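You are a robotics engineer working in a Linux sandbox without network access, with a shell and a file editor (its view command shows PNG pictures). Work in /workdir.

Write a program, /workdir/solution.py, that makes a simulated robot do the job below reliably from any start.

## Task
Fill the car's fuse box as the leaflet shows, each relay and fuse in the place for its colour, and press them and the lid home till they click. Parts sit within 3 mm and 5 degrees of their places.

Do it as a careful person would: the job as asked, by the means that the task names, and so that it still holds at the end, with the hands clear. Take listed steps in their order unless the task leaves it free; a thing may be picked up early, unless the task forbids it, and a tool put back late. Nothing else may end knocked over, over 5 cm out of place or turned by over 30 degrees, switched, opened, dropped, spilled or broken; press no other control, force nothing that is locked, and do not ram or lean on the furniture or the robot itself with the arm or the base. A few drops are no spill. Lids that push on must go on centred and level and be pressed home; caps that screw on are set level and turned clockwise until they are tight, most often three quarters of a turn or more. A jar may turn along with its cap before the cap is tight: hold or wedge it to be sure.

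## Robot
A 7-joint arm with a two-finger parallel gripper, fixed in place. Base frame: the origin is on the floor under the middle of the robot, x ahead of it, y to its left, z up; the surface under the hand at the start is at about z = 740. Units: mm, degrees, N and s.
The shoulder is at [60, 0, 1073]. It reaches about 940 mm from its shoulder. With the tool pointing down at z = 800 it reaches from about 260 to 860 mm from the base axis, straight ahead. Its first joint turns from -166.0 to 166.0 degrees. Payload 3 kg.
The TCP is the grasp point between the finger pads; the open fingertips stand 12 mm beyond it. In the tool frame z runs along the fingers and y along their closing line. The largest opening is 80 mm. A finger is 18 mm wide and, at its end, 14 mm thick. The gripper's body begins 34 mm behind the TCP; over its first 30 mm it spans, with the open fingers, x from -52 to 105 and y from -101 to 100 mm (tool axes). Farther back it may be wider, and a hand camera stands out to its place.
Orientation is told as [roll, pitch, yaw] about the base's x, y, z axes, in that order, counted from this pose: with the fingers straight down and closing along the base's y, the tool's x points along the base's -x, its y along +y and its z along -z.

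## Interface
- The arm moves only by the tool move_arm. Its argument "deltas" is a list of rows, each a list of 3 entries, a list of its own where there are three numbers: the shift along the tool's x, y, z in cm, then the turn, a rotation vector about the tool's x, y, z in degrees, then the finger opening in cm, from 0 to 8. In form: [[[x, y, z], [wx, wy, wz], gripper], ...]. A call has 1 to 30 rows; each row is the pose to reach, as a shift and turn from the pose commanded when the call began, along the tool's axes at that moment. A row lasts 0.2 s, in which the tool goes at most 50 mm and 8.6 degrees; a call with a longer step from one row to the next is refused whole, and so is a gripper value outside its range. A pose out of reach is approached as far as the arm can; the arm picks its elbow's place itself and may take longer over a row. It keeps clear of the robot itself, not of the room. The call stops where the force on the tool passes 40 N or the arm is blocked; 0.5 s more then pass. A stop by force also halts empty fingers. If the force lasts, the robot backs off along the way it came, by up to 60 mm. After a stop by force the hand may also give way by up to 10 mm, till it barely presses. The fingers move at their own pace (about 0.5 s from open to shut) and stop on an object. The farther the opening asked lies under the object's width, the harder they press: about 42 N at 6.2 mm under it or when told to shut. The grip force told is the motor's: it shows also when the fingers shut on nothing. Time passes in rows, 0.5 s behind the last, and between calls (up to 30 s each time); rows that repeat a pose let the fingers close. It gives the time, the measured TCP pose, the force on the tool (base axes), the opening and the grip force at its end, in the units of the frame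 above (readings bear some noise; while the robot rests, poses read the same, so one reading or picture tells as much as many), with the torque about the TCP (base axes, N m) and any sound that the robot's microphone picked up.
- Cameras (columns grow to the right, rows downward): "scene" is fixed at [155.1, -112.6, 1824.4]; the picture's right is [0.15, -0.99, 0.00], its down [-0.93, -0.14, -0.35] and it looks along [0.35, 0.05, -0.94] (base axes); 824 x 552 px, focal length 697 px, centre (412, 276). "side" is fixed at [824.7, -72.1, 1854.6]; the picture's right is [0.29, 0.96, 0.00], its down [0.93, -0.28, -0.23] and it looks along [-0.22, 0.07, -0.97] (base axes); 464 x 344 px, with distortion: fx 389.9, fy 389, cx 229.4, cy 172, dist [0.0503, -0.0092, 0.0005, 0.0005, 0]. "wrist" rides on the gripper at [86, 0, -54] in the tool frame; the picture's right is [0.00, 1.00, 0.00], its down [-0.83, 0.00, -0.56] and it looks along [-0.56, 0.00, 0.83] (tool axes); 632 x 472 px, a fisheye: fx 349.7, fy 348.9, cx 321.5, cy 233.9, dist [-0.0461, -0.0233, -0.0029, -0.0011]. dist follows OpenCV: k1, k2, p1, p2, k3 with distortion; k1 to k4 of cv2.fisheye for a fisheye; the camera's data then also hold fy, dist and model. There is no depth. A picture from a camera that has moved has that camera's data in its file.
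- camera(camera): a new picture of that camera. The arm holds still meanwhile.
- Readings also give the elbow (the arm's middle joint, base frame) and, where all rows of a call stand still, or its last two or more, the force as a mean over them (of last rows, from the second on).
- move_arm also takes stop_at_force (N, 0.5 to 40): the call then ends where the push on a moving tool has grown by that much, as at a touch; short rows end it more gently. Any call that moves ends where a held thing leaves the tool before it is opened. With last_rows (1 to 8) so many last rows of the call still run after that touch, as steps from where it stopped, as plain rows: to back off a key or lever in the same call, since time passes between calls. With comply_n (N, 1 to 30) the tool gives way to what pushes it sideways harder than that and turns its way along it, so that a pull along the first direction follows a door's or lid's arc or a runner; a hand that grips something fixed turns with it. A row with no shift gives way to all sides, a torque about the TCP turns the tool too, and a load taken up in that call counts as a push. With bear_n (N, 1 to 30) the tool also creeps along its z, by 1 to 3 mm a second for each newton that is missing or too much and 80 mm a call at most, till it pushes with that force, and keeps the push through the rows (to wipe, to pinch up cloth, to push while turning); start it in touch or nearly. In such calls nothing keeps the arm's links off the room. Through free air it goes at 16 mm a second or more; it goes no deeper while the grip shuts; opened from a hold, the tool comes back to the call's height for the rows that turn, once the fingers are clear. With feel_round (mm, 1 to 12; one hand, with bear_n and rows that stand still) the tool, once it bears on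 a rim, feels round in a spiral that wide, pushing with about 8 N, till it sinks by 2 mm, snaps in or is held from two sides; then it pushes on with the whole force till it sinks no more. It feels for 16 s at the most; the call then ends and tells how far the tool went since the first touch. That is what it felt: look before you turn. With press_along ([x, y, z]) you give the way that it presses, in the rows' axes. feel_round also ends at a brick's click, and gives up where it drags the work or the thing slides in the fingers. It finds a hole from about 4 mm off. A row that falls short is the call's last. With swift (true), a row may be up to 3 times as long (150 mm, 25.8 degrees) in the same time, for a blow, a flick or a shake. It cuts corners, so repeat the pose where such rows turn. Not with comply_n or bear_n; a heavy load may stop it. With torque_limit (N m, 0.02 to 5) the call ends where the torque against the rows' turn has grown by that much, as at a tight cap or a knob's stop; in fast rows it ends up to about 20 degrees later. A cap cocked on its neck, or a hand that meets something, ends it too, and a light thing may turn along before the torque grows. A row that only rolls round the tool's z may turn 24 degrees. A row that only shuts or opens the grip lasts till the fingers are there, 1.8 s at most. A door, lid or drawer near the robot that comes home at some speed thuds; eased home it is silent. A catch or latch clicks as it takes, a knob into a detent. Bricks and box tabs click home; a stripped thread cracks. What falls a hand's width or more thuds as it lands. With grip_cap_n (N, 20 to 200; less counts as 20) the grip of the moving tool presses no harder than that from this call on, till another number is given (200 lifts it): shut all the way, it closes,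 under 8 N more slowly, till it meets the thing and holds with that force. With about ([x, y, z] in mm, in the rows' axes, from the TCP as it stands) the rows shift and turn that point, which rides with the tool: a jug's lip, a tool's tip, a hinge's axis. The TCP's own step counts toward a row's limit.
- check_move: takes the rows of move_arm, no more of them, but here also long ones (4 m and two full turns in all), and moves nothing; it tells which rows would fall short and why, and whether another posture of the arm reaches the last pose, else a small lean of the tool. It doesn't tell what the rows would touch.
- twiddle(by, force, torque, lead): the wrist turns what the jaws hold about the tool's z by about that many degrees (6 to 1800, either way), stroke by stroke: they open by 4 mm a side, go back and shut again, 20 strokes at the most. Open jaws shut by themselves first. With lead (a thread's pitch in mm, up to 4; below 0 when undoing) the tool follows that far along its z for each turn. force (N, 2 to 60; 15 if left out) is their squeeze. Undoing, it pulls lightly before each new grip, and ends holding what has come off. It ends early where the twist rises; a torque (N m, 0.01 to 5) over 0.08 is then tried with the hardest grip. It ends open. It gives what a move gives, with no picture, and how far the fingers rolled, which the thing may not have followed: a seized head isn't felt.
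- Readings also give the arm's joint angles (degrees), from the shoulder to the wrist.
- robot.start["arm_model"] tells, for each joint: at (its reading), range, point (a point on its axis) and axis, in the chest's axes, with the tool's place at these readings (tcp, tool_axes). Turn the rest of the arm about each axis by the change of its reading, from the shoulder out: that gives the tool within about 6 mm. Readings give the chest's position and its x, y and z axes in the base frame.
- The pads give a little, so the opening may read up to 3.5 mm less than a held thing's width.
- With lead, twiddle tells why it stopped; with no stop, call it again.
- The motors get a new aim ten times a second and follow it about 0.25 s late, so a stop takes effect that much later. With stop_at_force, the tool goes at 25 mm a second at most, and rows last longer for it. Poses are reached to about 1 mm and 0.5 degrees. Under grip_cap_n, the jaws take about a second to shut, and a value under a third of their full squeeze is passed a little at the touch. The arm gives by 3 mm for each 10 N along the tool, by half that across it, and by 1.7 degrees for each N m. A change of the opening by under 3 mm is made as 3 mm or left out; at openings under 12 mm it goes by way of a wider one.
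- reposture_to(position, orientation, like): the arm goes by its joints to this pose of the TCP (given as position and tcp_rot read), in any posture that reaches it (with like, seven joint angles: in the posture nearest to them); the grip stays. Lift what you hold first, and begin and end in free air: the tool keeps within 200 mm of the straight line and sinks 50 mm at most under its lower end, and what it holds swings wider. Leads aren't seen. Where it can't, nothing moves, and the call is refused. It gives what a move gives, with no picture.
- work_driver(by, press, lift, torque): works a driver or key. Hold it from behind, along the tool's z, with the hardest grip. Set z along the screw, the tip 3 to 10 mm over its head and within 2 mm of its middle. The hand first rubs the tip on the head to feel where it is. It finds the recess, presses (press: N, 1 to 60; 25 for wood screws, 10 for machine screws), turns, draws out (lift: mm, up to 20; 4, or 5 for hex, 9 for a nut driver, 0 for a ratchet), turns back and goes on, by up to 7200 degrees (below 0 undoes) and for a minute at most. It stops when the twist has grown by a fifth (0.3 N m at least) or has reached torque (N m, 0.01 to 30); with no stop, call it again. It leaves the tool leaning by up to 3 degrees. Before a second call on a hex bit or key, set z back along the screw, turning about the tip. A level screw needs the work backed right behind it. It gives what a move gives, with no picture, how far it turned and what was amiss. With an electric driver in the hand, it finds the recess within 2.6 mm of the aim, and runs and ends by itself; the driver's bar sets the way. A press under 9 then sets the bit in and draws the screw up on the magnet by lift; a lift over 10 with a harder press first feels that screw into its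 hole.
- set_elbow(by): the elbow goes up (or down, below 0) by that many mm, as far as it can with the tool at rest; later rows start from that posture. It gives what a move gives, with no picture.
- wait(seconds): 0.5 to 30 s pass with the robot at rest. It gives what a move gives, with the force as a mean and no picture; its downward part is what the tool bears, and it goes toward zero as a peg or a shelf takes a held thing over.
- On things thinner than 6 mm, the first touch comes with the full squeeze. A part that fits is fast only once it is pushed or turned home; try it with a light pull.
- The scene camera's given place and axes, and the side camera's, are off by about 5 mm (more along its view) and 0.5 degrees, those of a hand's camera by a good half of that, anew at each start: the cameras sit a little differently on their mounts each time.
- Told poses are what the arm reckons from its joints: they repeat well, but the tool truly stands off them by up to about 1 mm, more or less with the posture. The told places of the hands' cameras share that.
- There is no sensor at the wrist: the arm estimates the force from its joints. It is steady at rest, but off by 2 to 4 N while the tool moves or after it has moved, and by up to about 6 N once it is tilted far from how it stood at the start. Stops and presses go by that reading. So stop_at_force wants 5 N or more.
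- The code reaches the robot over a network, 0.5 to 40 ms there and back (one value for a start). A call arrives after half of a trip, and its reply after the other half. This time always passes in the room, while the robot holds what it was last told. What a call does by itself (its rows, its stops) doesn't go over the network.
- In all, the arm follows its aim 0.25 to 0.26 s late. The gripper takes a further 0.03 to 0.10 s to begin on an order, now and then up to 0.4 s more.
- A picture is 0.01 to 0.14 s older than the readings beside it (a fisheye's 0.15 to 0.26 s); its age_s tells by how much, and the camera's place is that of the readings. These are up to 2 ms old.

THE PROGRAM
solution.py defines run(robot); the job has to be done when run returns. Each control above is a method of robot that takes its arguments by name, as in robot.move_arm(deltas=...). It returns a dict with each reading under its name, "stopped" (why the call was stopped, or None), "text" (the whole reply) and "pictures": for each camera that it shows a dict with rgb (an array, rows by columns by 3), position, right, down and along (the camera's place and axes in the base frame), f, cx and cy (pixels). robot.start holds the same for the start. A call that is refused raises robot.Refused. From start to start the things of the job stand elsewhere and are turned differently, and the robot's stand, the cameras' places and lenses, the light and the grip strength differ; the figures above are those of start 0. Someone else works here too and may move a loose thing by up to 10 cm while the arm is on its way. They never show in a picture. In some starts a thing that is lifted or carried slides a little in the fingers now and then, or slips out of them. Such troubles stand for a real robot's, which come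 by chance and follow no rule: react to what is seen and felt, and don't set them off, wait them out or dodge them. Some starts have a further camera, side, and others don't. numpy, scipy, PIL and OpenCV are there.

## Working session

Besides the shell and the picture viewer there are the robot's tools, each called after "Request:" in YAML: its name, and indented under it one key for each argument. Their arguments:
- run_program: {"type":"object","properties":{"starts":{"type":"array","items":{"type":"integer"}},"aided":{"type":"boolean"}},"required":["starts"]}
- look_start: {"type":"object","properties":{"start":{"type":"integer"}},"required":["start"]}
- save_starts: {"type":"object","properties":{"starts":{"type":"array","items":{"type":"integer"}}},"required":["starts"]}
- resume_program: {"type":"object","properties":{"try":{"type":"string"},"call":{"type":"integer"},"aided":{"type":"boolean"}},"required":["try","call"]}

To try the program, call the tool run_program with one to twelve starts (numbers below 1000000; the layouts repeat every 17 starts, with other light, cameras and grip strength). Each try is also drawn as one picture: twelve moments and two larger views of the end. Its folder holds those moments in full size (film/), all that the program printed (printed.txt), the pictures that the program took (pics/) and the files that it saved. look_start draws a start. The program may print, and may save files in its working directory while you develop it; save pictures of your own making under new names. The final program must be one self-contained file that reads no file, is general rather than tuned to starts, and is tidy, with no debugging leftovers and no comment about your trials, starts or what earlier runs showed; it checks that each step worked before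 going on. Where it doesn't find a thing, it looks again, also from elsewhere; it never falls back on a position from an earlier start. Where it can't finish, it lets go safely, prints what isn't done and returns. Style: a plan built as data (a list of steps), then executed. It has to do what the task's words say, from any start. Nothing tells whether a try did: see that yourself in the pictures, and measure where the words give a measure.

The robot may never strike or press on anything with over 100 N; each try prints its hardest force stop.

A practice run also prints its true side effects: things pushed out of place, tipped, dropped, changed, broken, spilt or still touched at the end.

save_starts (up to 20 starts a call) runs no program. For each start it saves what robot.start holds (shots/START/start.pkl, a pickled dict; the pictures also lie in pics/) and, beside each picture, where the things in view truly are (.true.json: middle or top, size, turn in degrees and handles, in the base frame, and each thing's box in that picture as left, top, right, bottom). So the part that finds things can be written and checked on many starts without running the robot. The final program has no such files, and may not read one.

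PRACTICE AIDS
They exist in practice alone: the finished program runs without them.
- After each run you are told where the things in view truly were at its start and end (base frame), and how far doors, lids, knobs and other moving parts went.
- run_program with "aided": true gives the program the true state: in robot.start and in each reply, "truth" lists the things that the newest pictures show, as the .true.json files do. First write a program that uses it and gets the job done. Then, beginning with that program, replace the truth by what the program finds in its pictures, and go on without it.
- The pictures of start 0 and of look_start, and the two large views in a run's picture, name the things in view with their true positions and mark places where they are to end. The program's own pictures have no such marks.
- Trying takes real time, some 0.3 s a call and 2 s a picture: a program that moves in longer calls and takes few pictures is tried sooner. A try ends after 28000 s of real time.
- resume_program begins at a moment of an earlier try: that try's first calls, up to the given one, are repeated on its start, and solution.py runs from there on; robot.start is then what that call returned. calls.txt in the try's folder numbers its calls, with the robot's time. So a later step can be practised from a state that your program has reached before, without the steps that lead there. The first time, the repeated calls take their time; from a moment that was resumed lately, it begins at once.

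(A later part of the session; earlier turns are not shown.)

View /workdir/start0/pics/000_scene.png

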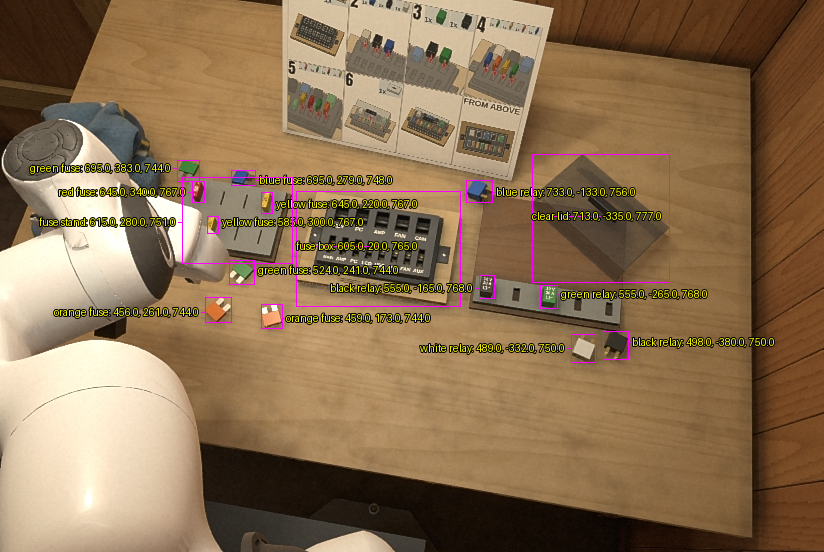

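View /workdir/shots/0/pics/000_wrist.png

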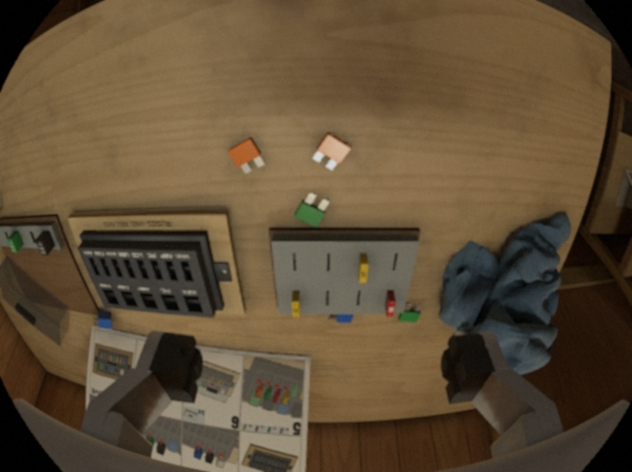

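View /workdir/v/m4.png

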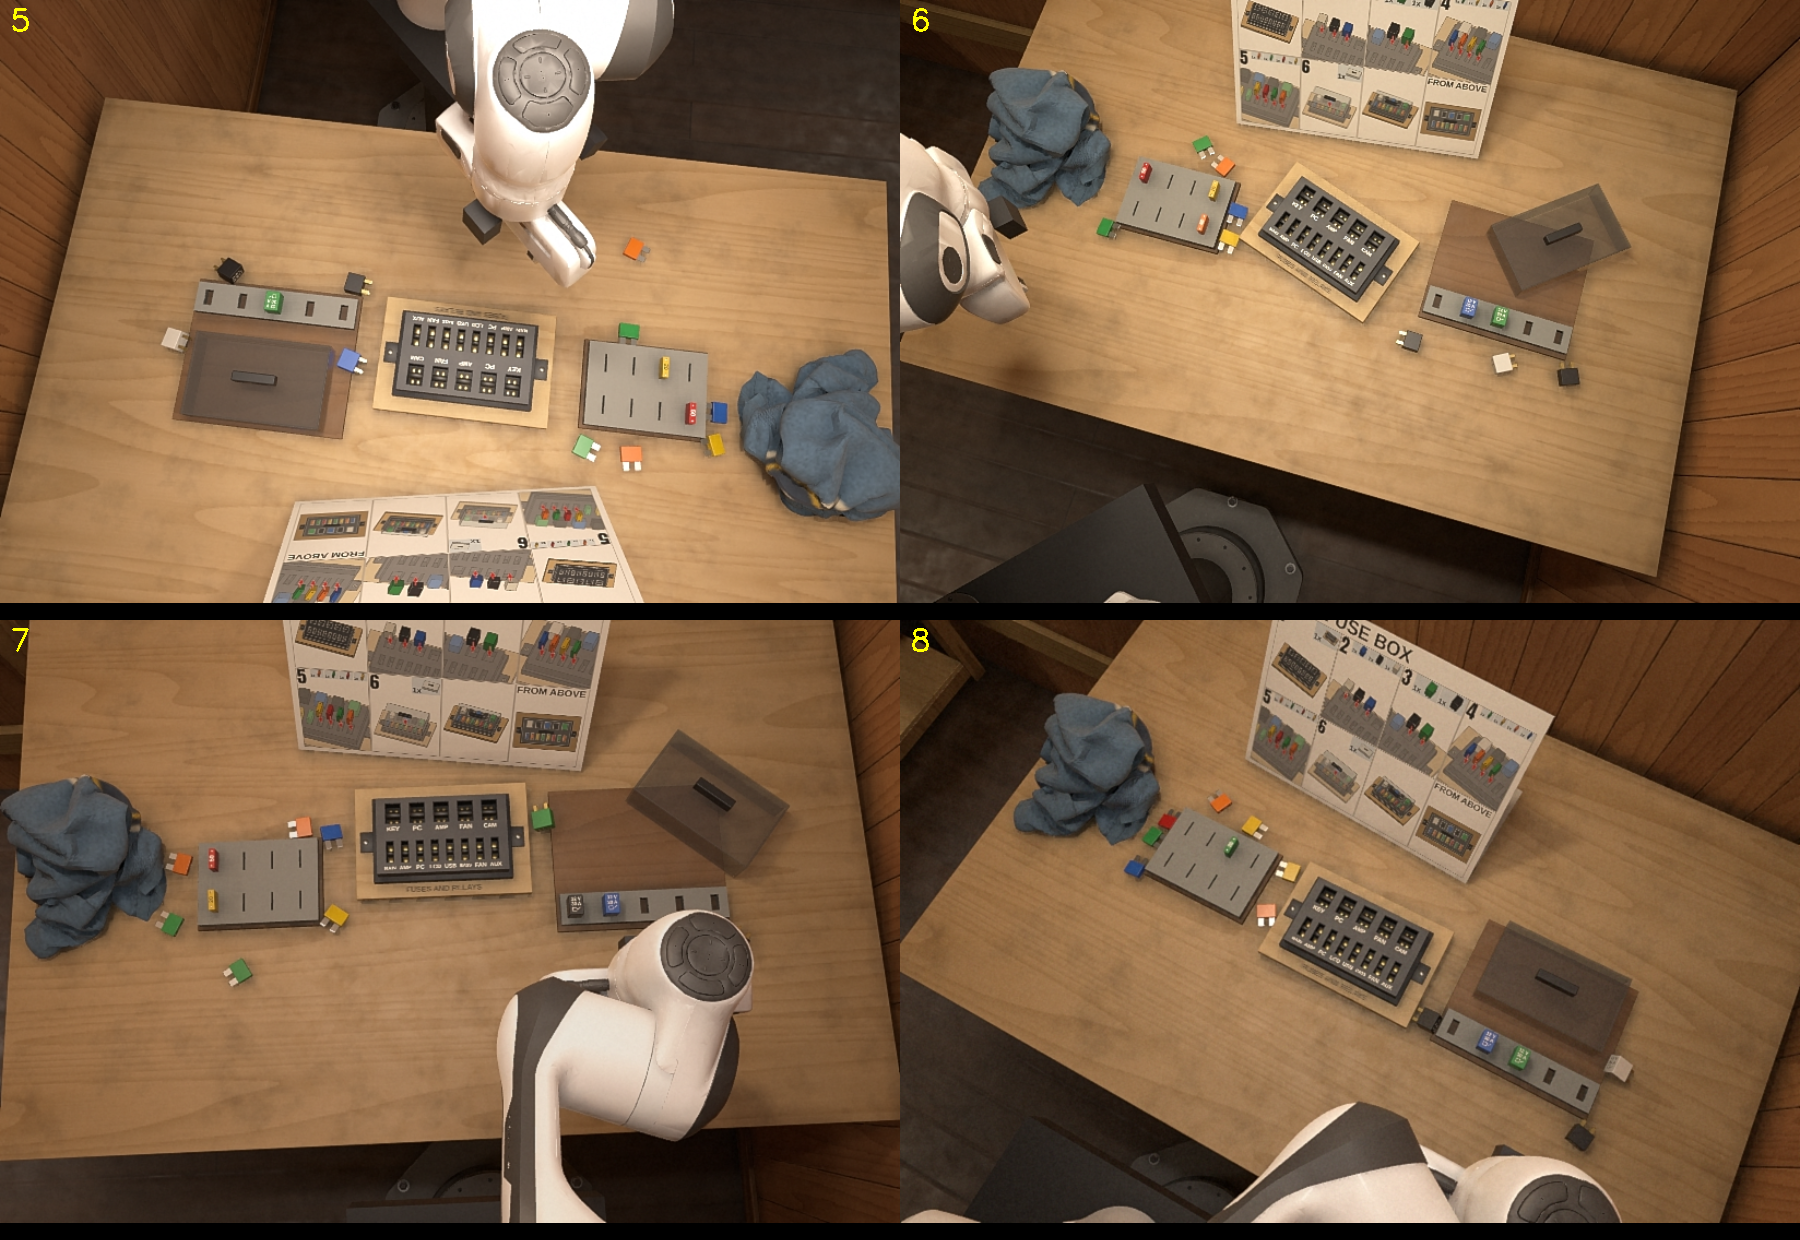

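```bash
cd /workdir; python3 - <<'E'
import pickle,json
s=pickle.load(open('shots/0/start.pkl','rb'))
print(s.keys()); print(s['arm_model']); print(s['text'])
for k,v in s['pictures'].items(): print(k,{a:b for a,b in v.items() if a!='rgb'})
print(open('shots/0/pics/000_scene.true.json').read()[:2500])
E
```

```text
dict_keys(['stopped', 'text', 't', 'position', 'tcp_rot', 'wrist_force', 'wrist_torque', 'grip_width', 'grasp_force', 'joint angles', 'elbow', 'chest position', 'chest axes', 'pictures', 'arm_model'])
{'at': [35.25, -16.54, -0.03, 142.97, 0.02, 53.68, 35.22], 'range': [[-164.0, 164.0], [-99.0, 99.0], [-164.0, 164.0], [6.0, 174.0], [-164.0, 164.0], [-33.0, 179.0], [-209.0, 119.0]], 'point': [[60.0, 0.0, 0.0], [60.0, 0.0, 0.0], [-13.5, -51.9, 302.9], [51.2, -6.3, 326.4], [343.5, 200.2, 164.8], [343.5, 200.2, 164.8], [415.2, 250.8, 57.6]], 'axis': [[0.0, 0.0, 1.0], [-0.5772, 0.8166, 0.0], [-0.2325, -0.1643, 0.9586], [-0.5768, 0.8169, 0.0001], [0.6572, 0.4642, -0.5938], [-0.5766, 0.817, 0.0005], [-0.0018, -0.0007, -1.0]], 'slides': [False, False, False, False, False, False, False], 'tcp': [415.1, 250.8, -42.4], 'tool_axes': [[-1.0, 0.0001, 0.0018], [0.0001, 1.0, -0.0007], [-0.0018, -0.0007, -1.0]]}
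t: 0.0
position: [415.0, 250.9, 1030.8]
tcp_rot: [0.0, 0.1, 0.0]
wrist_force: [0.0, 0.0, 0.0]
wrist_torque: [0.0, 0.0, 0.0]
grip_width: 80.0
grasp_force: 0.0
joint angles: [35.3, -16.5, 0.0, 143.0, 0.0, 53.7, 35.2]
elbow: [51.1, -6.0, 1399.1]
chest position: [-0.1, -0.1, 1072.9]
chest axes: [[1.0, 0.0, 0.0], [0.0, 1.0, 0.0], [0.0, 0.0, 1.0]]
scene {'position': array([ 155.1, -112.6, 1824.4]), 'right': array([ 0.1535, -0.9882,  0.    ]), 'down': array([-0.9259, -0.1438, -0.3494]), 'along': array([ 0.3453,  0.0536, -0.937 ]), 'f': 697.4, 'cx': 412.0, 'cy': 276.0, 'age_s': 0.033}
wrist {'position': array([ 328.1,  251.2, 1085.5]), 'right': array([ 1.e-04,  1.e+00, -6.e-04]), 'down': array([8.284e-01, 3.000e-04, 5.601e-01]), 'along': array([ 5.601e-01, -5.000e-04, -8.284e-01]), 'f': 349.7, 'cx': 321.5, 'cy': 233.9, 'fy': 348.9, 'dist': array([-0.0461, -0.0233, -0.0029, -0.0011]), 'model': 'fisheye', 'age_s': 0.205}
side {'position': array([ 824.7,  -72.1, 1854.6]), 'right': array([0.2925, 0.9563, 0.    ]), 'down': array([ 0.9307, -0.2847, -0.2295]), 'along': array([-0.2195,  0.0671, -0.9733]), 'f': 389.9, 'cx': 229.4, 'cy': 172.0, 'fy': 389.0, 'dist': array([ 0.0503, -0.0092,  0.0005,  0.0005,  0.    ]), 'model': 'radial', 'age_s': 0.038}
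{"time_s": 0.0, "things": [{"name": "fuse box", "centre": [605.0, 20.0, 765.0], "size": [250.0, 165.0, 50.0], "yaw": -90.0, "tilt": 0, "foot_top_z": [740.0, 790.0], "box": [296, 191, 460, 306]}, {"name": "blue fuse", "centre": [695.0, 279.0, 748.0], "size": [9.0, 29.0, 34.0], "yaw": -3.0, "tilt": 90, "foot_top_z": [740.0, 757.0], "box": [231, 170, 255, 185]}, {"name": "orange fuse", "centre": [456.0, 261.0, 744.0], "size": [9.0, 29.0, 34.0], "yaw": -33.0, "tilt": 90, "foot_top_z": [740.0, 749.0], "box": [205, 297, 231, 322]}, {"name": "yellow fuse", "centre": [645.0, 220.0, 767.0], "size": [9.0, 29.0, 34.0], "yaw": -90.0, "tilt": 0, "foot_top_z": [750.0, 785.0], "box": [261, 192, 272, 213]}, {"name": "green fuse", "centre": [524.0, 241.0, 744.0], "size": [9.0, 29.0, 34.0], "yaw": -141.0, "tilt": 90, "foot_top_z": [740.0, 749.0], "box": [229, 260, 254, 284]}, {"name": "yellow fuse", "centre": [585.0, 300.0, 767.0], "size": [9.0, 29.0, 34.0], "yaw": -90.0, "tilt": 0, "foot_top_z": [750.0, 785.0], "box": [207, 216, 218, 233]}, {"name": "red fuse", "centre": [645.0, 340.0, 767.0], "size": [9.0, 29.0, 34.0], "yaw": -90.0, "tilt": 0, "foot_top_z": [750.0, 785.0], "box": [192, 181, 204, 202]}, {"name": "green fuse", "centre": [695.0, 383.0, 744.0], "size": [9.0, 29.0, 34.0], "yaw": 170.0, "tilt": 90, "foot_top_z": [740.0, 749.0], "box": [177, 160, 199, 181]}, {"name": "orange fuse", "centre": [459.0, 173.0, 744.0], "size": [9.0, 29.0, 34.0], "yaw": 27.0, "tilt": 90, "foot_top_z": [740.0, 749.0], "box": [261, 304, 282, 328]}, {"name": "white relay", "centre": [489.0, -332.0, 750.0], "size": [20.0, 28.0, 37.0], "yaw": -16.0, "tilt": 90, "foot_top_z": [740.0, 760.0], "box": [571, 334, 595, 362]}, {"name": "black relay", "centre": [555.0, -165.0, 768.0], "size": [20.0, 28.0, 37.0],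 "yaw": -90.0, "tilt": 0, "foot_top_z": [750.0, 787.0], "box": [479, 275, 494, 298]}, {"name": "blue relay", "centre": [733.0, -133.0, 756.0], "size": [20.0, 28.0, 37.0], "yaw": 68.0, "tilt": 110, "foot_top_z": [740.0, 771.0], "box": [466, 180, 492, 202]}, {"name": "black relay", "centre": [498.0, -380.0, 750.0], "size": [20.0, 28.0, 37.0], "yaw": 162.0, "tilt": 90, "foot_top_z": [740.0, 760.0], "box": [603, 331, 628, 359]}, {"name": "green relay", "centre": [555.0, -265.0, 768.0], "size": [20.0, 28.0, 37.0], "yaw": -90.0, "tilt": 0, "foot_top_z": [750.0, 787.0], "box": [540, 285, 557, 308]}, {"name": "clear lid", "centre": [713.0, -335.0, 777.0], "size": [191.0, 117.0, 65.0], "yaw": -127.0
```

```bash
mkdir -p /workdir/src && cd /workdir && cat > src/00_head.py <<'E'
"""Fill a car's fuse box as its leaflet shows and close it with the lid."""
from dataclasses import dataclass, field, replace
from itertools import combinations, product

import cv2
import numpy as np
from scipy import ndimage
from scipy.optimize import least_squares
from scipy.spatial.transform import Rotation
E
cat > src/10_geometry.py <<'E'
# ---------------------------------------------------------------- geometry

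TABLE = 740.0
SHOULDER = np.array([60.0, 0.0, 1073.0])
UP = np.array([0.0, 0.0, 1.0])
FINGERS_DOWN = np.diag([-1.0, 1.0, -1.0])


def turn(axis, degrees):
    """Rotation matrix (or a stack of them) about a base axis: 'x', 'y' or 'z'."""
    angle = np.radians(degrees)
    i, j, k = {"x": (1, 2, 0), "y": (2, 0, 1), "z": (0, 1, 2)}[axis]
    matrix = np.zeros(np.shape(angle) + (3, 3))
    matrix[..., i, i] = matrix[..., j, j] = np.cos(angle)
    matrix[..., j, i] = np.sin(angle)
    matrix[..., i, j] = -np.sin(angle)
    matrix[..., k, k] = 1.0
    return matrix


def spin(vector):
    """Rotation matrix of a rotation vector in degrees."""
    return Rotation.from_rotvec(vector, degrees=True).as_matrix()


def turn_between(first, second):
    """Rotation vector in degrees from one orientation to another, in the axes of the first."""
    return Rotation.from_matrix(first.T @ second).as_rotvec(degrees=True)


def norm(vector):
    return np.linalg.norm(vector, axis=-1)


def unit(vector):
    return vector / np.maximum(norm(vector), 1e-9)[..., None]


def dot(a, b):
    return np.sum(a * b, axis=-1)


def heading(vector):
    return np.degrees(np.arctan2(vector[..., 1], vector[..., 0]))


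def level(degrees):
    """The level unit vector with this heading."""
    return turn("z", degrees)[..., 0]


def wrap(degrees, middle=0.0):
    return (degrees - middle + 180.0) % 360.0 - 180.0 + middle


def azimuth(point):
    return heading(point - SHOULDER)


def reach(point):
    return norm((point - SHOULDER)[..., :2])


@dataclass(frozen=True)
class Pose:
    """A place and an orientation; both may be stacks."""
    p: np.ndarray
    R: np.ndarray

    def __matmul__(self, other):
        return Pose(self.p + (self.R @ other.p[..., None])[..., 0], self.R @ other.R)

    def __getitem__(self, index):
        return Pose(self.p[index], self.R[index])

    def inverse(self):
        back = np.swapaxes(self.R, -1, -2)
        return Pose(-(back @ self.p[..., None])[..., 0], back)

    def apply(self, points):
        points = np.asarray(points, float)
        return points @ np.swapaxes(self.R, -1, -2) + (self.p if self.p.ndim == 1 else self.p[..., None, :])

    def shifted(self, shift):
        return Pose(self.p + shift, self.R)

    def backed(self, distance):
        return Pose(self.p - distance * self.R[..., 2], self.R)

    @property
    def yaw(self):
        return heading(self.R[..., 0])


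def flat_pose(x, y, yaw, z=TABLE):
    return Pose(np.array([x, y, z], float), turn("z", yaw))


def hand_turn(yaw, pitch=0.0, roll=0.0):
    """Tool orientation; a positive pitch lifts the camera's side of the hand."""
    return turn("z", yaw) @ turn("x", roll) @ turn("y", pitch) @ FINGERS_DOWN


def hand_angles(R):
    """Yaw, pitch and roll that hand_turn makes this orientation of."""
    yaw, roll, pitch = Rotation.from_matrix(R @ FINGERS_DOWN).as_euler("ZXY", degrees=True).T
    return yaw, pitch, roll


def corners(low, high):
    return np.array(list(product(*zip(low, high))), float)
E
cat > src/20_arm.py <<'E'
# ---------------------------------------------------------------- the arm

UPPER_ARM, FOREARM, ELBOW_OFFSET, WRIST_OFFSET, HAND_LENGTH = 316.0, 384.0, 82.5, 88.0, 207.4


class Setback(Exception):
    """A step went otherwise than planned; it may be tried again after a new look."""


def posture(pose):
    """Elbow-up posture for tool poses: wrist place, spare stretch, wrist bend and last joint."""
    upper, fore = np.hypot(UPPER_ARM, ELBOW_OFFSET), np.hypot(FOREARM, ELBOW_OFFSET)
    along = pose.R[..., 2]
    flange = pose.p - HAND_LENGTH * along
    forearm = level(azimuth(flange))
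    for _ in range(6):
        offset = unit(forearm - dot(forearm, along)[..., None] * along)
        wrist = flange - WRIST_OFFSET * offset
        span = norm(wrist - SHOULDER)
        cosine = np.clip((span ** 2 + fore ** 2 - upper ** 2) / (2 * span * fore), -1, 1)
        slope = (np.arcsin((wrist[..., 2] - SHOULDER[2]) / span) - np.arccos(cosine)
                 + np.arctan2(ELBOW_OFFSET, FOREARM))
        forearm = np.cos(slope)[..., None] * level(azimuth(wrist)) + np.sin(slope)[..., None] * UP
    bend = np.degrees(np.arccos(np.clip(dot(forearm, along), -1, 1)))
    last = np.degrees(np.arctan2(dot(offset, pose.R[..., 1]), -dot(offset, pose.R[..., 0])))
    return wrist, upper + fore - span, bend, wrap(last, -45.0)


def reachable(pose, spare=6.0):
    _, slack, bend, last = posture(pose)
    return (slack > spare) & (slack < 470) & (bend > 12) & (bend < 165) & (last > -200) & (last < 110)


class Arm:
    """Moves the tool and keeps track of the pose that was commanded."""

    def __init__(self, robot):
        self.robot = robot
        self.reading = robot.start
        self.aim = self.pose
        self.opening = 80.0
        self.sounds = []

    @property
    def pose(self):
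        told = Rotation.from_euler("xyz", self.reading["tcp_rot"], degrees=True).as_matrix()
        return Pose(np.array(self.reading["position"], float), told @ FINGERS_DOWN)

    @property
    def force(self):
        return np.array(self.reading["wrist_force"], float)

    @property
    def width(self):
        return float(self.reading["grip_width"])

    def _rows(self, poses):
        return [[(self.aim.R.T @ (pose.p - self.aim.p) / 10).tolist(),
                 turn_between(self.aim.R, pose.R).tolist(), self.opening / 10] for pose in poses]

    def follow(self, poses, **options):
        """Run through the poses, one to a row; False if the robot stopped on the way."""
        while poses:
            count = 1
            while (count < min(30, len(poses))
                   and norm(turn_between(self.aim.R, poses[count].R)) < 165):
                count += 1
            batch, poses = poses[:count], poses[count:]
            self.reading = self.robot.move_arm(deltas=self._rows(batch), **options)
            if self.reading.get("heard"):
                self.sounds.append(str(self.reading["heard"]))
            if self.reading["stopped"]:
                self.aim = self.pose
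                return False
            self.aim = batch[-1]
        return True

    def line(self, goal, step=30.0, **options):
        """Go straight to the goal."""
        start, rotation = self.aim, turn_between(self.aim.R, goal.R)
        count = int(max(1, np.ceil(norm(goal.p - start.p) / step), np.ceil(norm(rotation) / 7.5)))
        return self.follow([Pose(start.p + (goal.p - start.p) * k, start.R @ spin(rotation * k))
                            for k in np.arange(1, count + 1) / count], **options)

    def settle(self, goal, tolerance=0.25):
        """Bring the measured pose onto the goal, which the arm alone misses by a millimetre."""
        for _ in range(5):
            miss, askew = goal.p - self.pose.p, turn_between(self.pose.R, goal.R)
            if norm(miss[:2]) < tolerance and abs(miss[2]) < 2 * tolerance and norm(askew) < 0.5:
                break
            if not self.line(Pose(self.aim.p + 0.8 * miss, self.aim.R @ spin(0.7 * askew))):
                return False
        return True

    def grip(self, opening):
        self.opening = float(np.clip(opening, 0, 80))
        self.follow([self.aim] * 3)

    @staticmethod
    def arc(start, goal):
        """Poses of a sweep round the robot that stays within the last joint's range."""
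        def coordinates(pose):
            yaw, pitch, roll = hand_angles(pose.R)
            bearing = azimuth(pose.p)
            return np.array([reach(pose.p), bearing, pose.p[2], wrap(yaw, bearing + 45), pitch, roll])

        first, last = coordinates(start), coordinates(goal)
        change = last - first
        length = norm(np.array([change[0], np.radians(change[1]) * max(first[0], last[0]), change[2]]))
        count = int(max(1, np.ceil(length / 40), np.ceil((norm(change[3:]) + abs(change[5]) / 2) / 7.5)))
        return [Pose(np.append((SHOULDER + r * level(bearing))[:2], z), hand_turn(yaw, pitch, roll))
                for r, bearing, z, yaw, pitch, roll
                in first + np.outer(np.arange(1, count + 1) / count, change)]
E
cat > dev/build.py <<'E'
import glob,sys,os
os.chdir('/workdir')
parts=[open(f).read().strip('\n') for f in sorted(glob.glob('src/*.py'))]
txt=parts[0]+'\n\n'+'\n\n\n'.join(parts[1:])+'\n'
open('dev/sol.py','w').write(txt)
if len(sys.argv)>1: open('solution.py','w').write(txt)
E
python3 dev/build.py; cat > dev/collect.py <<'E'
import sys,pickle; sys.path.insert(0,'/workdir/dev')
from sol import *
np.set_printoptions(precision=1,suppress=True,linewidth=170)
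CAM=np.array([86.,0,-54])
def run(robot):
    a=Arm(robot); out=[]; T={}
    def note(o):
        for t in o.get('truth',[]):
            T[(t['name'],)+tuple(np.round(np.array(t['centre'])/15).astype(int))]=t
    def pic(name,tag):
        o=robot.camera(camera=name); note(o)
        p=o['pictures'][name]; out.append(dict(tag=tag,name=name,pic=p,position=a.reading['position'],tcp_rot=a.reading['tcp_rot'],joints=a.reading['joint angles'],opening=a.width))
    def go(g):
        ok=a.follow(a.arc(a.aim,g)+[g]); w,s,b,l=posture(g); j=a.reading['joint angles']
        print('go',g.p,np.array(hand_angles(g.R)),'model',round(b),round(l),round(s),'j',j,'' if ok else a.reading['stopped'])
        return ok
    note(robot.start)
    for k,p in robot.start['pictures'].items(): out.append(dict(tag='start',name=k,pic=p,position=a.reading['position'],tcp_rot=a.reading['tcp_rot'],opening=80))
    az0=azimuth(a.aim.p)
    for d in (-35,35):
        az=np.clip(az0+d,-30,80); go(Pose(np.append((SHOULDER+330*level(az))[:2],1060),hand_turn(az,15))); pic('scene','away'); pic('wrist','away')
    get=lambda n:[t for t in T.values() if t['name']==n][0]
    fs=np.array(get('fuse stand')['centre']); rs=np.array(get('relay stand')['centre']); u=unit((rs-fs)*[1,1,0]); v=np.cross(UP,u)
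    L=norm(rs-fs)
    def view(cam,yaw,pitch):
        R=hand_turn(yaw,pitch); return Pose(cam-R@CAM,R)
    for row,(off,ks) in enumerate(((-170,np.linspace(-80,L+80,5)),(10,np.linspace(L+80,-80,5)))):
        for k in ks:
            c=fs+u*k+v*off; c[2]=1040
            for _ in range(40):
                g=view(c,azimuth(c),(15,30)[row])
                if reachable(g,15): break
                c=c-10*level(azimuth(c))
            go(g); pic('wrist','survey')
    parts=[t for t in T.values() if t['name'].endswith(('fuse','relay'))]
    parts.sort(key=lambda t:-azimuth(np.array(t['centre'])))
    for t in parts:
        c=np.array(t['centre'])
        for side in (-50,50):
            for back in range(0,200,10):
                yaw=azimuth(c)+side; cam=c-70*level(yaw)-back*level(azimuth(c)); cam[2]=935
                g=view(cam,yaw,20)
                if reachable(g,15): break
            go(g); pic('wrist',('close',t['name'],t['centre']))
    pickle.dump(dict(views=out,truth=list(T.values())),open('data.pkl','wb'))
E
cat > solution.py <<'E'
import sys; sys.path.insert(0,'/workdir/dev')
from collect import run
E
```

```text
(no output)
```

Request:
run_program:
  starts: [18]
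  aided: true

```text
start 18: the program crashed; ended at 6 s after 6 calls; force stops 0; side effects: none; picture: runs/012_start18/film.png
truly, at the start (base frame, mm): fuse box middle [491.0, 397.0, 765.0], turned 26.0 degrees; blue fuse middle [285.0, 506.0, 744.0], turned -170.0 degrees; orange fuse middle [215.0, 630.0, 744.0], turned -145.0 degrees; yellow fuse middle [370.0, 479.0, 747.0], turned -65.0 degrees; green fuse middle [279.0, 619.0, 767.0], turned -45.0 degrees; yellow fuse middle [364.0, 708.0, 744.0], turned 115.0 degrees; red fuse middle [473.0, 567.0, 744.0], turned -29.0 degrees; green fuse middle [411.0, 651.0, 744.0], turned -177.0 degrees; orange fuse middle [364.0, 534.0, 767.0], turned -45.0 degrees; white relay middle [734.0, 26.0, 750.0], turned -26.0 degrees; black relay middle [564.0, 232.0, 750.0], turned 94.0 degrees; blue relay middle [683.0, 345.0, 758.0], turned 136.0 degrees; black relay middle [674.0, 93.0, 750.0], turned 99.0 degrees; green relay middle [688.0, 175.0, 768.0], turned -44.0 degrees; clear lid middle [843.0, 243.0, 780.0], turned -150.0 degrees; relay stand middle [740.0, 229.0, 750.0], turned -44.0 degrees
truly, at the end (base frame, mm): fuse box middle [491.0, 397.0, 765.0], turned 26.0 degrees; blue fuse middle [285.0, 506.0, 744.0], turned -170.0 degrees; orange fuse middle [215.0, 630.0, 744.0], turned -145.0 degrees; yellow fuse middle [370.0, 479.0, 747.0], turned -65.0 degrees; green fuse middle [279.0, 619.0, 767.0], turned -45.0 degrees; yellow fuse middle [364.0, 708.0, 744.0], turned 115.0 degrees; red fuse middle [473.0, 567.0, 744.0], turned -29.0 degrees; green fuse middle [411.0, 651.0, 744.0], turned -177.0 degrees; orange fuse middle [364.0, 534.0, 767.0], turned -45.0 degrees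; white relay middle [734.0, 26.0, 750.0], turned -26.0 degrees; black relay middle [564.0, 232.0, 750.0], turned 94.0 degrees; blue relay middle [683.0, 345.0, 758.0], turned 136.0 degrees; black relay middle [674.0, 93.0, 750.0], turned 99.0 degrees; green relay middle [688.0, 175.0, 768.0], turned -44.0 degrees; clear lid middle [843.0, 243.0, 780.0], turned -150.0 degrees
go [ 389.2   23.  1060. ] [ 4. 15.  0.] model 101 0 354 j [24.4, -30.4, -18.7, 146.6, -8.0, 77.5, 8.2] 
go [ 151.   317.2 1060. ] [74. 15.  0.] model 101 0 354 j [61.3, -29.5, 11.7, 146.7, 5.1, 77.1, -5.1] 
Traceback (most recent call last):
  File "/workdir/dev/collect.py", line 23, in run
    fs=np.array(get('fuse stand')['centre']); rs=np.array(get('relay stand')['centre']); u=unit((rs-fs)*[1,1,0]); v=np.cross(UP,u)
                ~~~^^^^^^^^^^^^^^
  File "/workdir/dev/collect.py", line 22, in <lambda>
    get=lambda n:[t for t in T.values() if t['name']==n][0]
                 ~~~~~~~~~~~~~~~~~~~~~~~~~~~~~~~~~~~~~~~^^^
IndexError: list index out of range
```

```bash
cd /workdir && sed -i 's/                 + np.arctan2(ELBOW_OFFSET, FOREARM))/                 - np.arctan2(ELBOW_OFFSET, FOREARM))/' src/20_arm.py && python3 dev/build.py && python3 - <<'E'
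import re
s=open('/workdir/dev/collect.py').read()
s=s.replace("""    fs=np.array(get('fuse stand')['centre']); rs=np.array(get('relay stand')['centre']); u=unit((rs-fs)*[1,1,0]); v=np.cross(UP,u)
""","""    fs=np.mean([t['centre'] for t in T.values() if t['name'].endswith('fuse')],0); rs=np.mean([t['centre'] for t in T.values() if t['name'].endswith('relay')],0)
    u=level(np.round(heading(rs-fs)/45)*45); v=np.cross(UP,u); b=np.array(get('fuse box')['centre']); fs=b-260*u; rs=b+290*u
""")
open('/workdir/dev/collect.py','w').write(s)
E
grep -E "^---|stand|box" v/all_truth.txt | cut -c1-90 | awk '/^---/{printf "\n%s: ",$2; next}{printf "%s %s %s %s yaw %s | ",$1,$2,$3,$4,$9}'
```

```text
0: fuse box [605.0, 20.0, yaw -90.0 | fuse stand [615.0, 280.0, yaw -90.0 | 
1: fuse box [491.0, 397.0, yaw 26.0 | fuse stand [343.0, 598.0, yaw -45.0 | 
2: fuse box [578.0, 398.0, yaw 41.0 | relay stand [787.0, 248.0, yaw -48.0 | 
3: fuse box [605.0, -130.0, yaw -90.0 | fuse stand [615.0, 130.0, yaw -90.0 | 
4: fuse box [459.0, 528.0, yaw -117.0 | fuse stand [308.0, 704.0, yaw -45.0 | 
5: fuse box [414.0, 513.0, yaw -45.0 | fuse stand [237.0, 704.0, yaw -45.0 | 
6: fuse box [603.0, 415.0, yaw -65.0 | fuse stand [414.0, 597.0, yaw -45.0 | 
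7: fuse box [665.0, 66.0, yaw -90.0 | relay stand [630.0, -215.0, yaw -90.0 | 
8: fuse box [605.0, -80.0, yaw -90.0 | relay stand [630.0, -365.0, yaw -90.0 | 
9: fuse box [484.0, 513.0, yaw -45.0 | relay stand [704.0, 329.0, yaw -45.0 | 
10: fuse box [605.0, -130.0, yaw -90.0 | fuse stand [615.0, 130.0, yaw -90.0 | 
11: fuse box [605.0, -15.0, yaw 0.0 | fuse stand [615.0, 230.0, yaw -90.0 | 
12: fuse box [484.0, 442.0, yaw -45.0 | relay stand [704.0, 258.0, yaw -45.0 | 
13: fuse box [484.0, 442.0, yaw -45.0 | relay stand [704.0, 258.0, yaw -45.0 | 
14: fuse box [401.0, -439.0, yaw -149.0 | fuse stand [597.0, -272.0, yaw -135.0 | 
15: fuse box [556.0, 429.0, yaw 125.0 | relay stand [739.0, 223.0, yaw -45.0 | 
16: fuse box [661.0, -35.0, yaw -173.0 | fuse stand [665.0, 180.0, yaw -90.0 | 
```

Request:
run_program:
  starts: [18]
  aided: true

```text
start 18: the program ran to its end; ended at 113 s after 78 calls; force stops 0; side effects: none; picture: runs/013_start18/film.png
truly, at the start (base frame, mm): fuse box middle [491.0, 397.0, 765.0], turned 26.0 degrees; blue fuse middle [285.0, 506.0, 744.0], turned -170.0 degrees; orange fuse middle [215.0, 630.0, 744.0], turned -145.0 degrees; yellow fuse middle [370.0, 479.0, 747.0], turned -65.0 degrees; green fuse middle [279.0, 619.0, 767.0], turned -45.0 degrees; yellow fuse middle [364.0, 708.0, 744.0], turned 115.0 degrees; red fuse middle [473.0, 567.0, 744.0], turned -29.0 degrees; green fuse middle [411.0, 651.0, 744.0], turned -177.0 degrees; orange fuse middle [364.0, 534.0, 767.0], turned -45.0 degrees; white relay middle [734.0, 26.0, 750.0], turned -26.0 degrees; black relay middle [564.0, 232.0, 750.0], turned 94.0 degrees; blue relay middle [683.0, 345.0, 758.0], turned 136.0 degrees; black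 relay middle [674.0, 93.0, 750.0], turned 99.0 degrees; green relay middle [688.0, 175.0, 768.0], turned -44.0 degrees; clear lid middle [843.0, 243.0, 780.0], turned -150.0 degrees; relay stand middle [740.0, 229.0, 750.0], turned -44.0 degrees
truly, at the end (base frame, mm): fuse box middle [491.0, 397.0, 765.0], turned 26.0 degrees; blue fuse middle [285.0, 506.0, 744.0], turned -170.0 degrees; orange fuse middle [215.0, 630.0, 744.0], turned -145.0 degrees; yellow fuse middle [370.0, 479.0, 747.0], turned -65.0 degrees; green fuse middle [279.0, 619.0, 767.0], turned -45.0 degrees; yellow fuse middle [364.0, 708.0, 744.0], turned 115.0 degrees; red fuse middle [473.0, 567.0, 744.0], turned -29.0 degrees; green fuse middle [411.0, 651.0, 744.0], turned -177.0 degrees; orange fuse middle [364.0, 534.0, 767.0], turned -45.0 degrees; white relay middle [734.0, 26.0, 750.0], turned -26.0 degrees; black relay middle [564.0, 232.0, 750.0], turned 94.0 degrees; blue relay middle [683.0, 345.0, 758.0], turned 136.0 degrees; black relay middle [674.0, 93.0, 750.0], turned 99.0 degrees; green relay middle [688.0, 175.0, 768.0], turned -44.0 degrees; clear lid middle [843.0, 243.0, 780.0], turned -150.0 degrees; fuse stand middle [343.0, 598.0, 751.0], turned -45.0 degrees
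go [271.8 616.3 854.8] [20.5 20.   0. ] model 65 38 105 j [66.9, 40.7, 0.7, 89.7, 15.7, 64.3, 38.3] 
go [282.9 612.4 854.8] [120.5  20.    0. ] model 65 -38 105 j [66.6, 41.0, 8.7, 89.5, -21.9, 65.7, -34.9] 
go [344.8 678.2 854.8] [16.8 20.   0. ] model 79 42 22 j [61.8, 60.4, 3.1, 54.4, 12.2, 79.7, 43.1] 
go [355.6 673.6 854.8] [116.8  20.    0. ] model 79 -42 22 j [65.0, 76.2, 3.6, 24.4, 0.2, 98.8, 10.1] 
go [277.6 503.9 854.8] [16. 20.  0.] model 54 34 206 j [78.9, 33.5, 0.8, 107.5, 31.9, 31.3, 97.8] 
go [288.4 499.1 854.8] [116.  20.   0.] model 54 -34 206 j [70.3, 44.7, 11.3, 83.0, 0.1, 70.8, 24.1] 
go [403.5 649.5 854.8] [11.7 20.   0. ] model 79 42 23 j [64.1, 37.1, -2.0, 100.1, 32.5, 39.6, 86.9] 
go [413.8 643.9 854.8] [111.7  20.    0. ] model 79 -42 23 j [59.8, 49.4, 5.2, 73.4, 0.6, 76.8, 12.6] 
go [356.5 532.6 854.8] [10.3 20.   0. ] model 60 36 146 j [71.5, 28.3, 2.0, 116.4, 35.1, 28.2, 93.3] 
go [366.7 526.8 854.8] [110.3  20.    0. ] model 60 -36 146 j [64.6, 37.6, 9.2, 95.2, 2.4, 65.7, 21.8] 
go [362.4 478.1 854.8] [ 7.1 20.   0. ] model 55 35 189 j [74.5, 22.9, 3.7, 126.3, 38.9, 21.7, 96.0] 
go [372.2 471.7 854.8] [107.1  20.    0. ] model 55 -35 189 j [66.3, 30.6, 9.8, 107.4, 5.6, 59.6, 25.7] 
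go [465.4 566.5 854.8] [ 3.9 20.   0. ] model 71 40 60 j [62.4, 22.9, 1.3, 125.0, 39.4, 27.0, 85.9] 
go [474.8 559.6 854.8] [103.9  20.    0. ] model 71 -40 60 j [56.8, 30.8, 6.3, 106.5, 4.0, 61.5, 17.0] 
go [675.9 347.7 854.8] [-21.  20.   0.] model 73 41 50 j [36.0, -13.6, 30.7, 173.7, 90.5, 17.0, 61.1] 
go [681.5 337.5 854.8] [79. 20. -0.] model 73 -41 50 j [36.0, -13.6, 30.7, 173.7, 90.4, 17.0, 61.1] 
go [557.1 235.3 854.8] [-25.3  20.    0. ] model 54 34 205 j [90.8, 29.5, -24.6, 118.2, 164.9, -30.1, 88.3] 
go [562.  224.6 854.8] [74.7 20.   0. ] model 54 -34 205 j [4.0, 32.6, 60.0, 128.1, 136.1, -22.7, 0.5] 
go [681.7 179.3 854.8] [-34.4  20.    0. ] model 64 38 109 j [109.1, 27.5, -24.3, 123.9, 162.6, -32.7, 110.1] 
go [684.8 168.  854.8] [65.6 20.   0. ] model 64 -38 109 j [22.0, 16.6, 62.9, 148.1, 105.1, -11.3, 61.3] 
go [668.3  98.1 854.8] [-41.4  20.    0. ] model 60 37 140 j [109.6, 31.8, -22.3, 114.8, 163.6, -32.5, 97.7] 
go [670.   86.5 854.8] [58.6 20.   0. ] model 60 -37 140 j [29.9, 29.6, 56.2, 129.2, 130.8, -19.3, 15.8] 
go [728.9  31.7 854.8] [-47.8  20.   -0. ] model 67 39 87 j [121.3, 31.4, -23.6, 116.3, 164.2, -32.9, 101.5] 
go [729.3  20.  854.8] [52.2 20.   0. ] model 67 -39 87 j [42.3, 25.2, 54.3, 133.6, 127.3, -15.9, 26.1]
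```

```bash
cd /workdir && head -22 runs/013_start18/printed.txt; ls runs/013_start18; sed -n 36,46p runs/013_start18/calls.txt | cut -c1-400
```

```text
go [ 389.2   23.  1060. ] [ 4. 15.  0.] model 77 0 354 j [24.4, -30.4, -18.7, 146.6, -8.0, 77.5, 8.2] 
go [ 151.   317.2 1060. ] [74. 15.  0.] model 77 0 354 j [61.3, -29.5, 11.7, 146.7, 5.1, 77.1, -5.1] 
go [139.7 585.7 965.6] [82.3 15.   0. ] model 71 0 148 j [67.5, 23.2, 16.8, 101.6, -6.6, 71.6, 4.4] 
go [286.8 453.5 965.6] [63.4 15.   0. ] model 65 0 230 j [54.0, 8.7, 9.6, 121.6, -1.4, 64.8, 1.0] 
go [434.6 310.3 965.6] [39.6 15.   0. ] model 64 0 250 j [40.7, 5.3, -1.0, 126.1, 0.1, 63.5, -0.2] 
go [572.8 161.4 965.6] [17.5 15.   0. ] model 67 0 200 j [27.8, 13.9, -10.8, 114.5, 2.6, 67.1, -2.0] 
go [701.5  17.  965.6] [ 1.5 15.   0. ] model 76 0 98 j [16.4, 32.5, -18.7, 87.5, 9.5, 76.8, -5.9] 
go [708.2 132.  950.2] [11.5 30.   0. ] model 103 0 23 j [18.4, 51.3, -12.5, 56.6, 8.5, 102.8, -3.8] 
go [659.1 279.6 950.2] [25. 30.  0.] model 103 0 23 j [29.4, 51.3, -7.8, 56.0, 5.0, 103.0, -2.2] 
go [544.4 424.8 950.2] [41.2 30.   0. ] model 99 0 40 j [44.0, 45.5, -4.3, 65.9, 2.8, 98.6, -1.4] 
go [408.3 559.3 950.2] [58.1 30.   0. ] model 102 0 26 j [57.0, 50.1, 1.9, 57.8, -1.4, 102.2, 0.7] 
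go [254.  632.5 950.2] [72.9 30.   0. ] model 103 0 23 j [69.0, 51.0, 7.1, 56.3, -4.7, 102.9, 2.4] 
go [208.1 626.6 854.8] [26.2 20.   0. ] model 64 38 112 j [70.6, 39.4, 3.0, 92.0, 14.0, 63.4, 38.9] 
go [219.5 623.8 854.8] [126.2  20.    0. ] model 64 -38 112 j [71.6, 39.8, 9.3, 91.8, -22.4, 64.6, -34.2] 
go [271.8 616.3 854.8] [20.5 20.   0. ] model 65 38 105 j [66.9, 40.7, 0.7, 89.7, 15.7, 64.3, 38.3] 
go [282.9 612.4 854.8] [120.5  20.    0. ] model 65 -38 105 j [66.6, 41.0, 8.7, 89.5, -21.9, 65.7, -34.9] 
go [344.8 678.2 854.8] [16.8 20.   0. ] model 79 42 22 j [61.8, 60.4, 3.1, 54.4, 12.2, 79.7, 43.1] 
go [355.6 673.6 854.8] [116.8  20.    0. ] model 79 -42 22 j [65.0, 76.2, 3.6, 24.4, 0.2, 98.8, 10.1] 
go [277.6 503.9 854.8] [16. 20.  0.] model 54 34 206 j [78.9, 33.5, 0.8, 107.5, 31.9, 31.3, 97.8] 
go [288.4 499.1 854.8] [116.  20.   0.] model 54 -34 206 j [70.3, 44.7, 11.3, 83.0, 0.1, 70.8, 24.1] 
go [403.5 649.5 854.8] [11.7 20.   0. ] model 79 42 23 j [64.1, 37.1, -2.0, 100.1, 32.5, 39.6, 86.9] 
go [413.8 643.9 854.8] [111.7  20.    0. ] model 79 -42 23 j [59.8, 49.4, 5.2, 73.4, 0.6, 76.8, 12.6] 
calls.txt
data.pkl
film
film.png
pics
printed.txt
solution.py
36 42.1 s camera
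37 43.9 s move_arm
38 43.9 s camera
39 47.5 s move_arm
40 47.5 s camera
41 51.1 s move_arm
42 51.1 s camera
43 54.6 s move_arm
44 54.6 s camera
45 58.2 s move_arm
46 58.2 s camera
```

```bash
cd /workdir && cat > solution.py <<'E'
import sys; sys.path.insert(0,'/workdir/dev')
from sol import *
def run(robot):
    a=Arm(robot)
    g=Pose(np.array([700,330,900.]),hand_turn(30,0)); a.follow(a.arc(a.aim,g))
    g=Pose(np.array([830,400,900.]),hand_turn(30,0))
    poses=[Pose(a.aim.p+(g.p-a.aim.p)*k,g.R) for k in np.linspace(.1,1,10)]
    print([round(float(posture(p)[1])) for p in poses])
    o=robot.check_move(deltas=a._rows(poses)); print(o)
    o=robot.check_move(deltas=a._rows(poses[:2])); print(o)
    a.follow(poses); print(a.reading)
    o=robot.move_arm(deltas=[[[0,0,0],[0,0,0],8]]*2); print(o['position'],o['joint angles'],o['text'][-300:], posture(a.pose))
    o=robot.move_arm(deltas=[[[3,0,0],[0,0,0],8]]*2); print(o['position'],o['joint angles'])
E
```

```text
(no output)
```

Request:
run_program:
  starts: [0]

```text
start 0: the program ran to its end; ended at 7 s after 6 calls; force stops 0; side effects: none; picture: runs/014_start0/film.png
truly, at the start (base frame, mm): fuse box middle [605.0, 20.0, 765.0], turned -90.0 degrees; blue fuse middle [695.0, 279.0, 748.0], turned -3.0 degrees; orange fuse middle [456.0, 261.0, 744.0], turned -33.0 degrees; yellow fuse middle [645.0, 220.0, 767.0], turned -90.0 degrees; green fuse middle [524.0, 241.0, 744.0], turned -141.0 degrees; yellow fuse middle [585.0, 300.0, 767.0], turned -90.0 degrees; red fuse middle [645.0, 340.0, 767.0], turned -90.0 degrees; green fuse middle [695.0, 383.0, 744.0], turned 170.0 degrees; orange fuse middle [459.0, 173.0, 744.0], turned 27.0 degrees; white relay middle [489.0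, -332.0, 750.0], turned -16.0 degrees; black relay middle [555.0, -165.0, 768.0], turned -90.0 degrees; blue relay middle [733.0, -133.0, 756.0], turned 68.0 degrees; black relay middle [498.0, -380.0, 750.0], turned 162.0 degrees; green relay middle [555.0, -265.0, 768.0], turned -90.0 degrees; clear lid middle [713.0, -335.0, 777.0], turned -127.0 degrees; fuse stand middle [615.0, 280.0, 751.0], turned -90.0 degrees
truly, at the end (base frame, mm): fuse box middle [605.0, 20.0, 765.0], turned -90.0 degrees; blue fuse middle [695.0, 279.0, 748.0], turned -3.0 degrees; orange fuse middle [456.0, 261.0, 744.0], turned -33.0 degrees; yellow fuse middle [645.0, 220.0, 767.0], turned -90.0 degrees; green fuse middle [524.0, 241.0, 744.0], turned -141.0 degrees; yellow fuse middle [585.0, 300.0, 767.0], turned -90.0 degrees; red fuse middle [645.0, 340.0, 767.0], turned -90.0 degrees; green fuse middle [695.0, 383.0, 744.0], turned 170.0 degrees; orange fuse middle [459.0, 173.0, 744.0], turned 27.0 degrees; white relay middle [489.0, -332.0, 750.0], turned -16.0 degrees; black relay middle [555.0, -165.0, 768.0], turned -90.0 degrees; blue relay middle [733.0, -133.0, 756.0], turned 68.0 degrees; black relay middle [498.0, -380.0, 750.0], turned 162.0 degrees; green relay middle [555.0, -265.0, 768.0], turned -90.0 degrees; clear lid middle [713.0, -335.0, 777.0], turned -127.0 degrees; fuse stand middle [615.0, 280.0, 751.0], turned -90.0 degrees
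[72, 57, 42, 27, 13, -2, -17, -32, -46, -61]
{'stopped': None, 'text': 'would fall short: row 7, 8, 9, 10 (row 7: the arm is stretched; short by 17.0 mm and 0.0 degrees; no clear posture reaches the last pose from here)', 'would fall short': 'row 7, 8, 9, 10 (row 7: the arm is stretched; short by 17.0 mm and 0.0 degrees; no clear posture reaches the last pose from here)', 'pictures': {}}
{'stopped': None, 'text': 'every row is in reach', 'every row is in reach': '', 'pictures': {}}
{'stopped': None, 'text': "t: 4.4\nposition: [775.7, 371.0, 899.8]\ntcp_rot: [-0.2, 0.0, 30.1]\nwrist_force: [0.9, 0.6, 0.8]\nwrist_torque: [-0.1, -0.15, -0.01]\ngrip_width: 80.0\ngrasp_force: 0.1\njoint angles: [27.4, 71.0, 0.2, 29.8, -0.4, 79.2, -2.6]\nelbow: [349.0, 149.9, 1098.0]\nout of reach, approached as far as the arm can: row 7 (row 7: the arm is stretched; short by 17.0 mm and 0.0 degrees)\njoints allow a turn about the tool's z of: [120.0, -210.0]\nchest position: [-0.1, -0.1, 1072.9]\nchest axes: [[1.0, 0.0, 0.0], [0.0, 1.0, 0.0], [0.0, 0.0, 1.0]]", 't': 4.4, 'position': [775.7, 371.0, 899.8], 'tcp_rot': [-0.2, 0.0, 30.1], 'wrist_force': [0.9, 0.6, 0.8], 'wrist_torque': [-0.1, -0.15, -0.01], 'grip_width': 80.0, 'grasp_force': 0.1, 'joint angles': [27.4, 71.0, 0.2, 29.8, -0.4, 79.2, -2.6], 'elbow': [349.0, 149.9, 1098.0], 'out of reach, approached as far as the arm can': 'row 7 (row 7: the arm is stretched; short by 17.0 mm and 0.0 degrees)', "joints allow a turn about the tool's z of": [120.0, -210.0], 'chest position': [-0.1, -0.1, 1072.9], 'chest axes': [[1.0, 0.0, 0.0], [0.0, 1.0, 0.0], [0.0, 0.0, 1.0]], 'pictures': {}}
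[775.8, 370.9, 900.0] [27.4, 71.0, 0.2, 29.9, -0.4, 79.2, -2.6] -0.07, -0.16, -0.03]
grip_width: 80.0
grasp_force: 0.0
joint angles: [27.4, 71.0, 0.2, 29.9, -0.4, 79.2, -2.6]
elbow: [349.0, 149.9, 1098.0]
joints allow a turn about the tool's z of: [120.0, -210.0]
chest position: [-0.1, -0.1, 1072.9]
chest axes: [[1.0, 0.0, 0.0], [0.0, 1.0, 0.0], [0.0, 0.0, 1.0]] (array([ 697.27127424,  331.00917383, 1107.18473617]), np.float64(0.43115723151936436), np.float64(78.78197964602377), np.float64(-2.6122846656581657))
[750.0, 355.9, 899.4] [27.2, 54.3, 0.3, 60.1, -0.5, 65.6, -2.6]
```

```bash
cd /workdir && python3 - <<'E'
s=open('src/20_arm.py').read()
s=s.replace('''            if self.reading["stopped"]:
''','''            if self.reading["stopped"] or any(key.startswith("out of reach") for key in self.reading):
''')
s=s.replace('''        count = int(max(1, np.ceil(length / 40), np.ceil((norm(change[3:]) + abs(change[5]) / 2) / 7.5)))
        return [Pose(np.append((SHOULDER + r * level(bearing))[:2], z), hand_turn(yaw, pitch, roll))
                for r, bearing, z, yaw, pitch, roll
                in first + np.outer(np.arange(1, count + 1) / count, change)]
''','''        count = int(max(1, np.ceil(length / 36), np.ceil((norm(change[3:]) + abs(change[5]) / 2) / 7.5)))
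        r, bearing, z, yaw, pitch, roll = (first + np.outer(np.arange(1, count + 1) / count, change)).T
        places = SHOULDER + r[:, None] * level(bearing)
        places[:, 2] = z
        path = Pose(places, hand_turn(yaw, pitch, roll))
        path = path.shifted(-1.1 * np.maximum(0, 4 - posture(path)[1])[:, None] * level(bearing))
        return [path[k] for k in range(count)]
''')
open('src/20_arm.py','w').write(s)
E
python3 dev/build.py; sed -i "s/^        print('go'/        if not ok: print('go'/" dev/collect.py
cat > solution.py <<'E'
import sys; sys.path.insert(0,'/workdir/dev')
from collect import run
E
```

```text
(no output)
```

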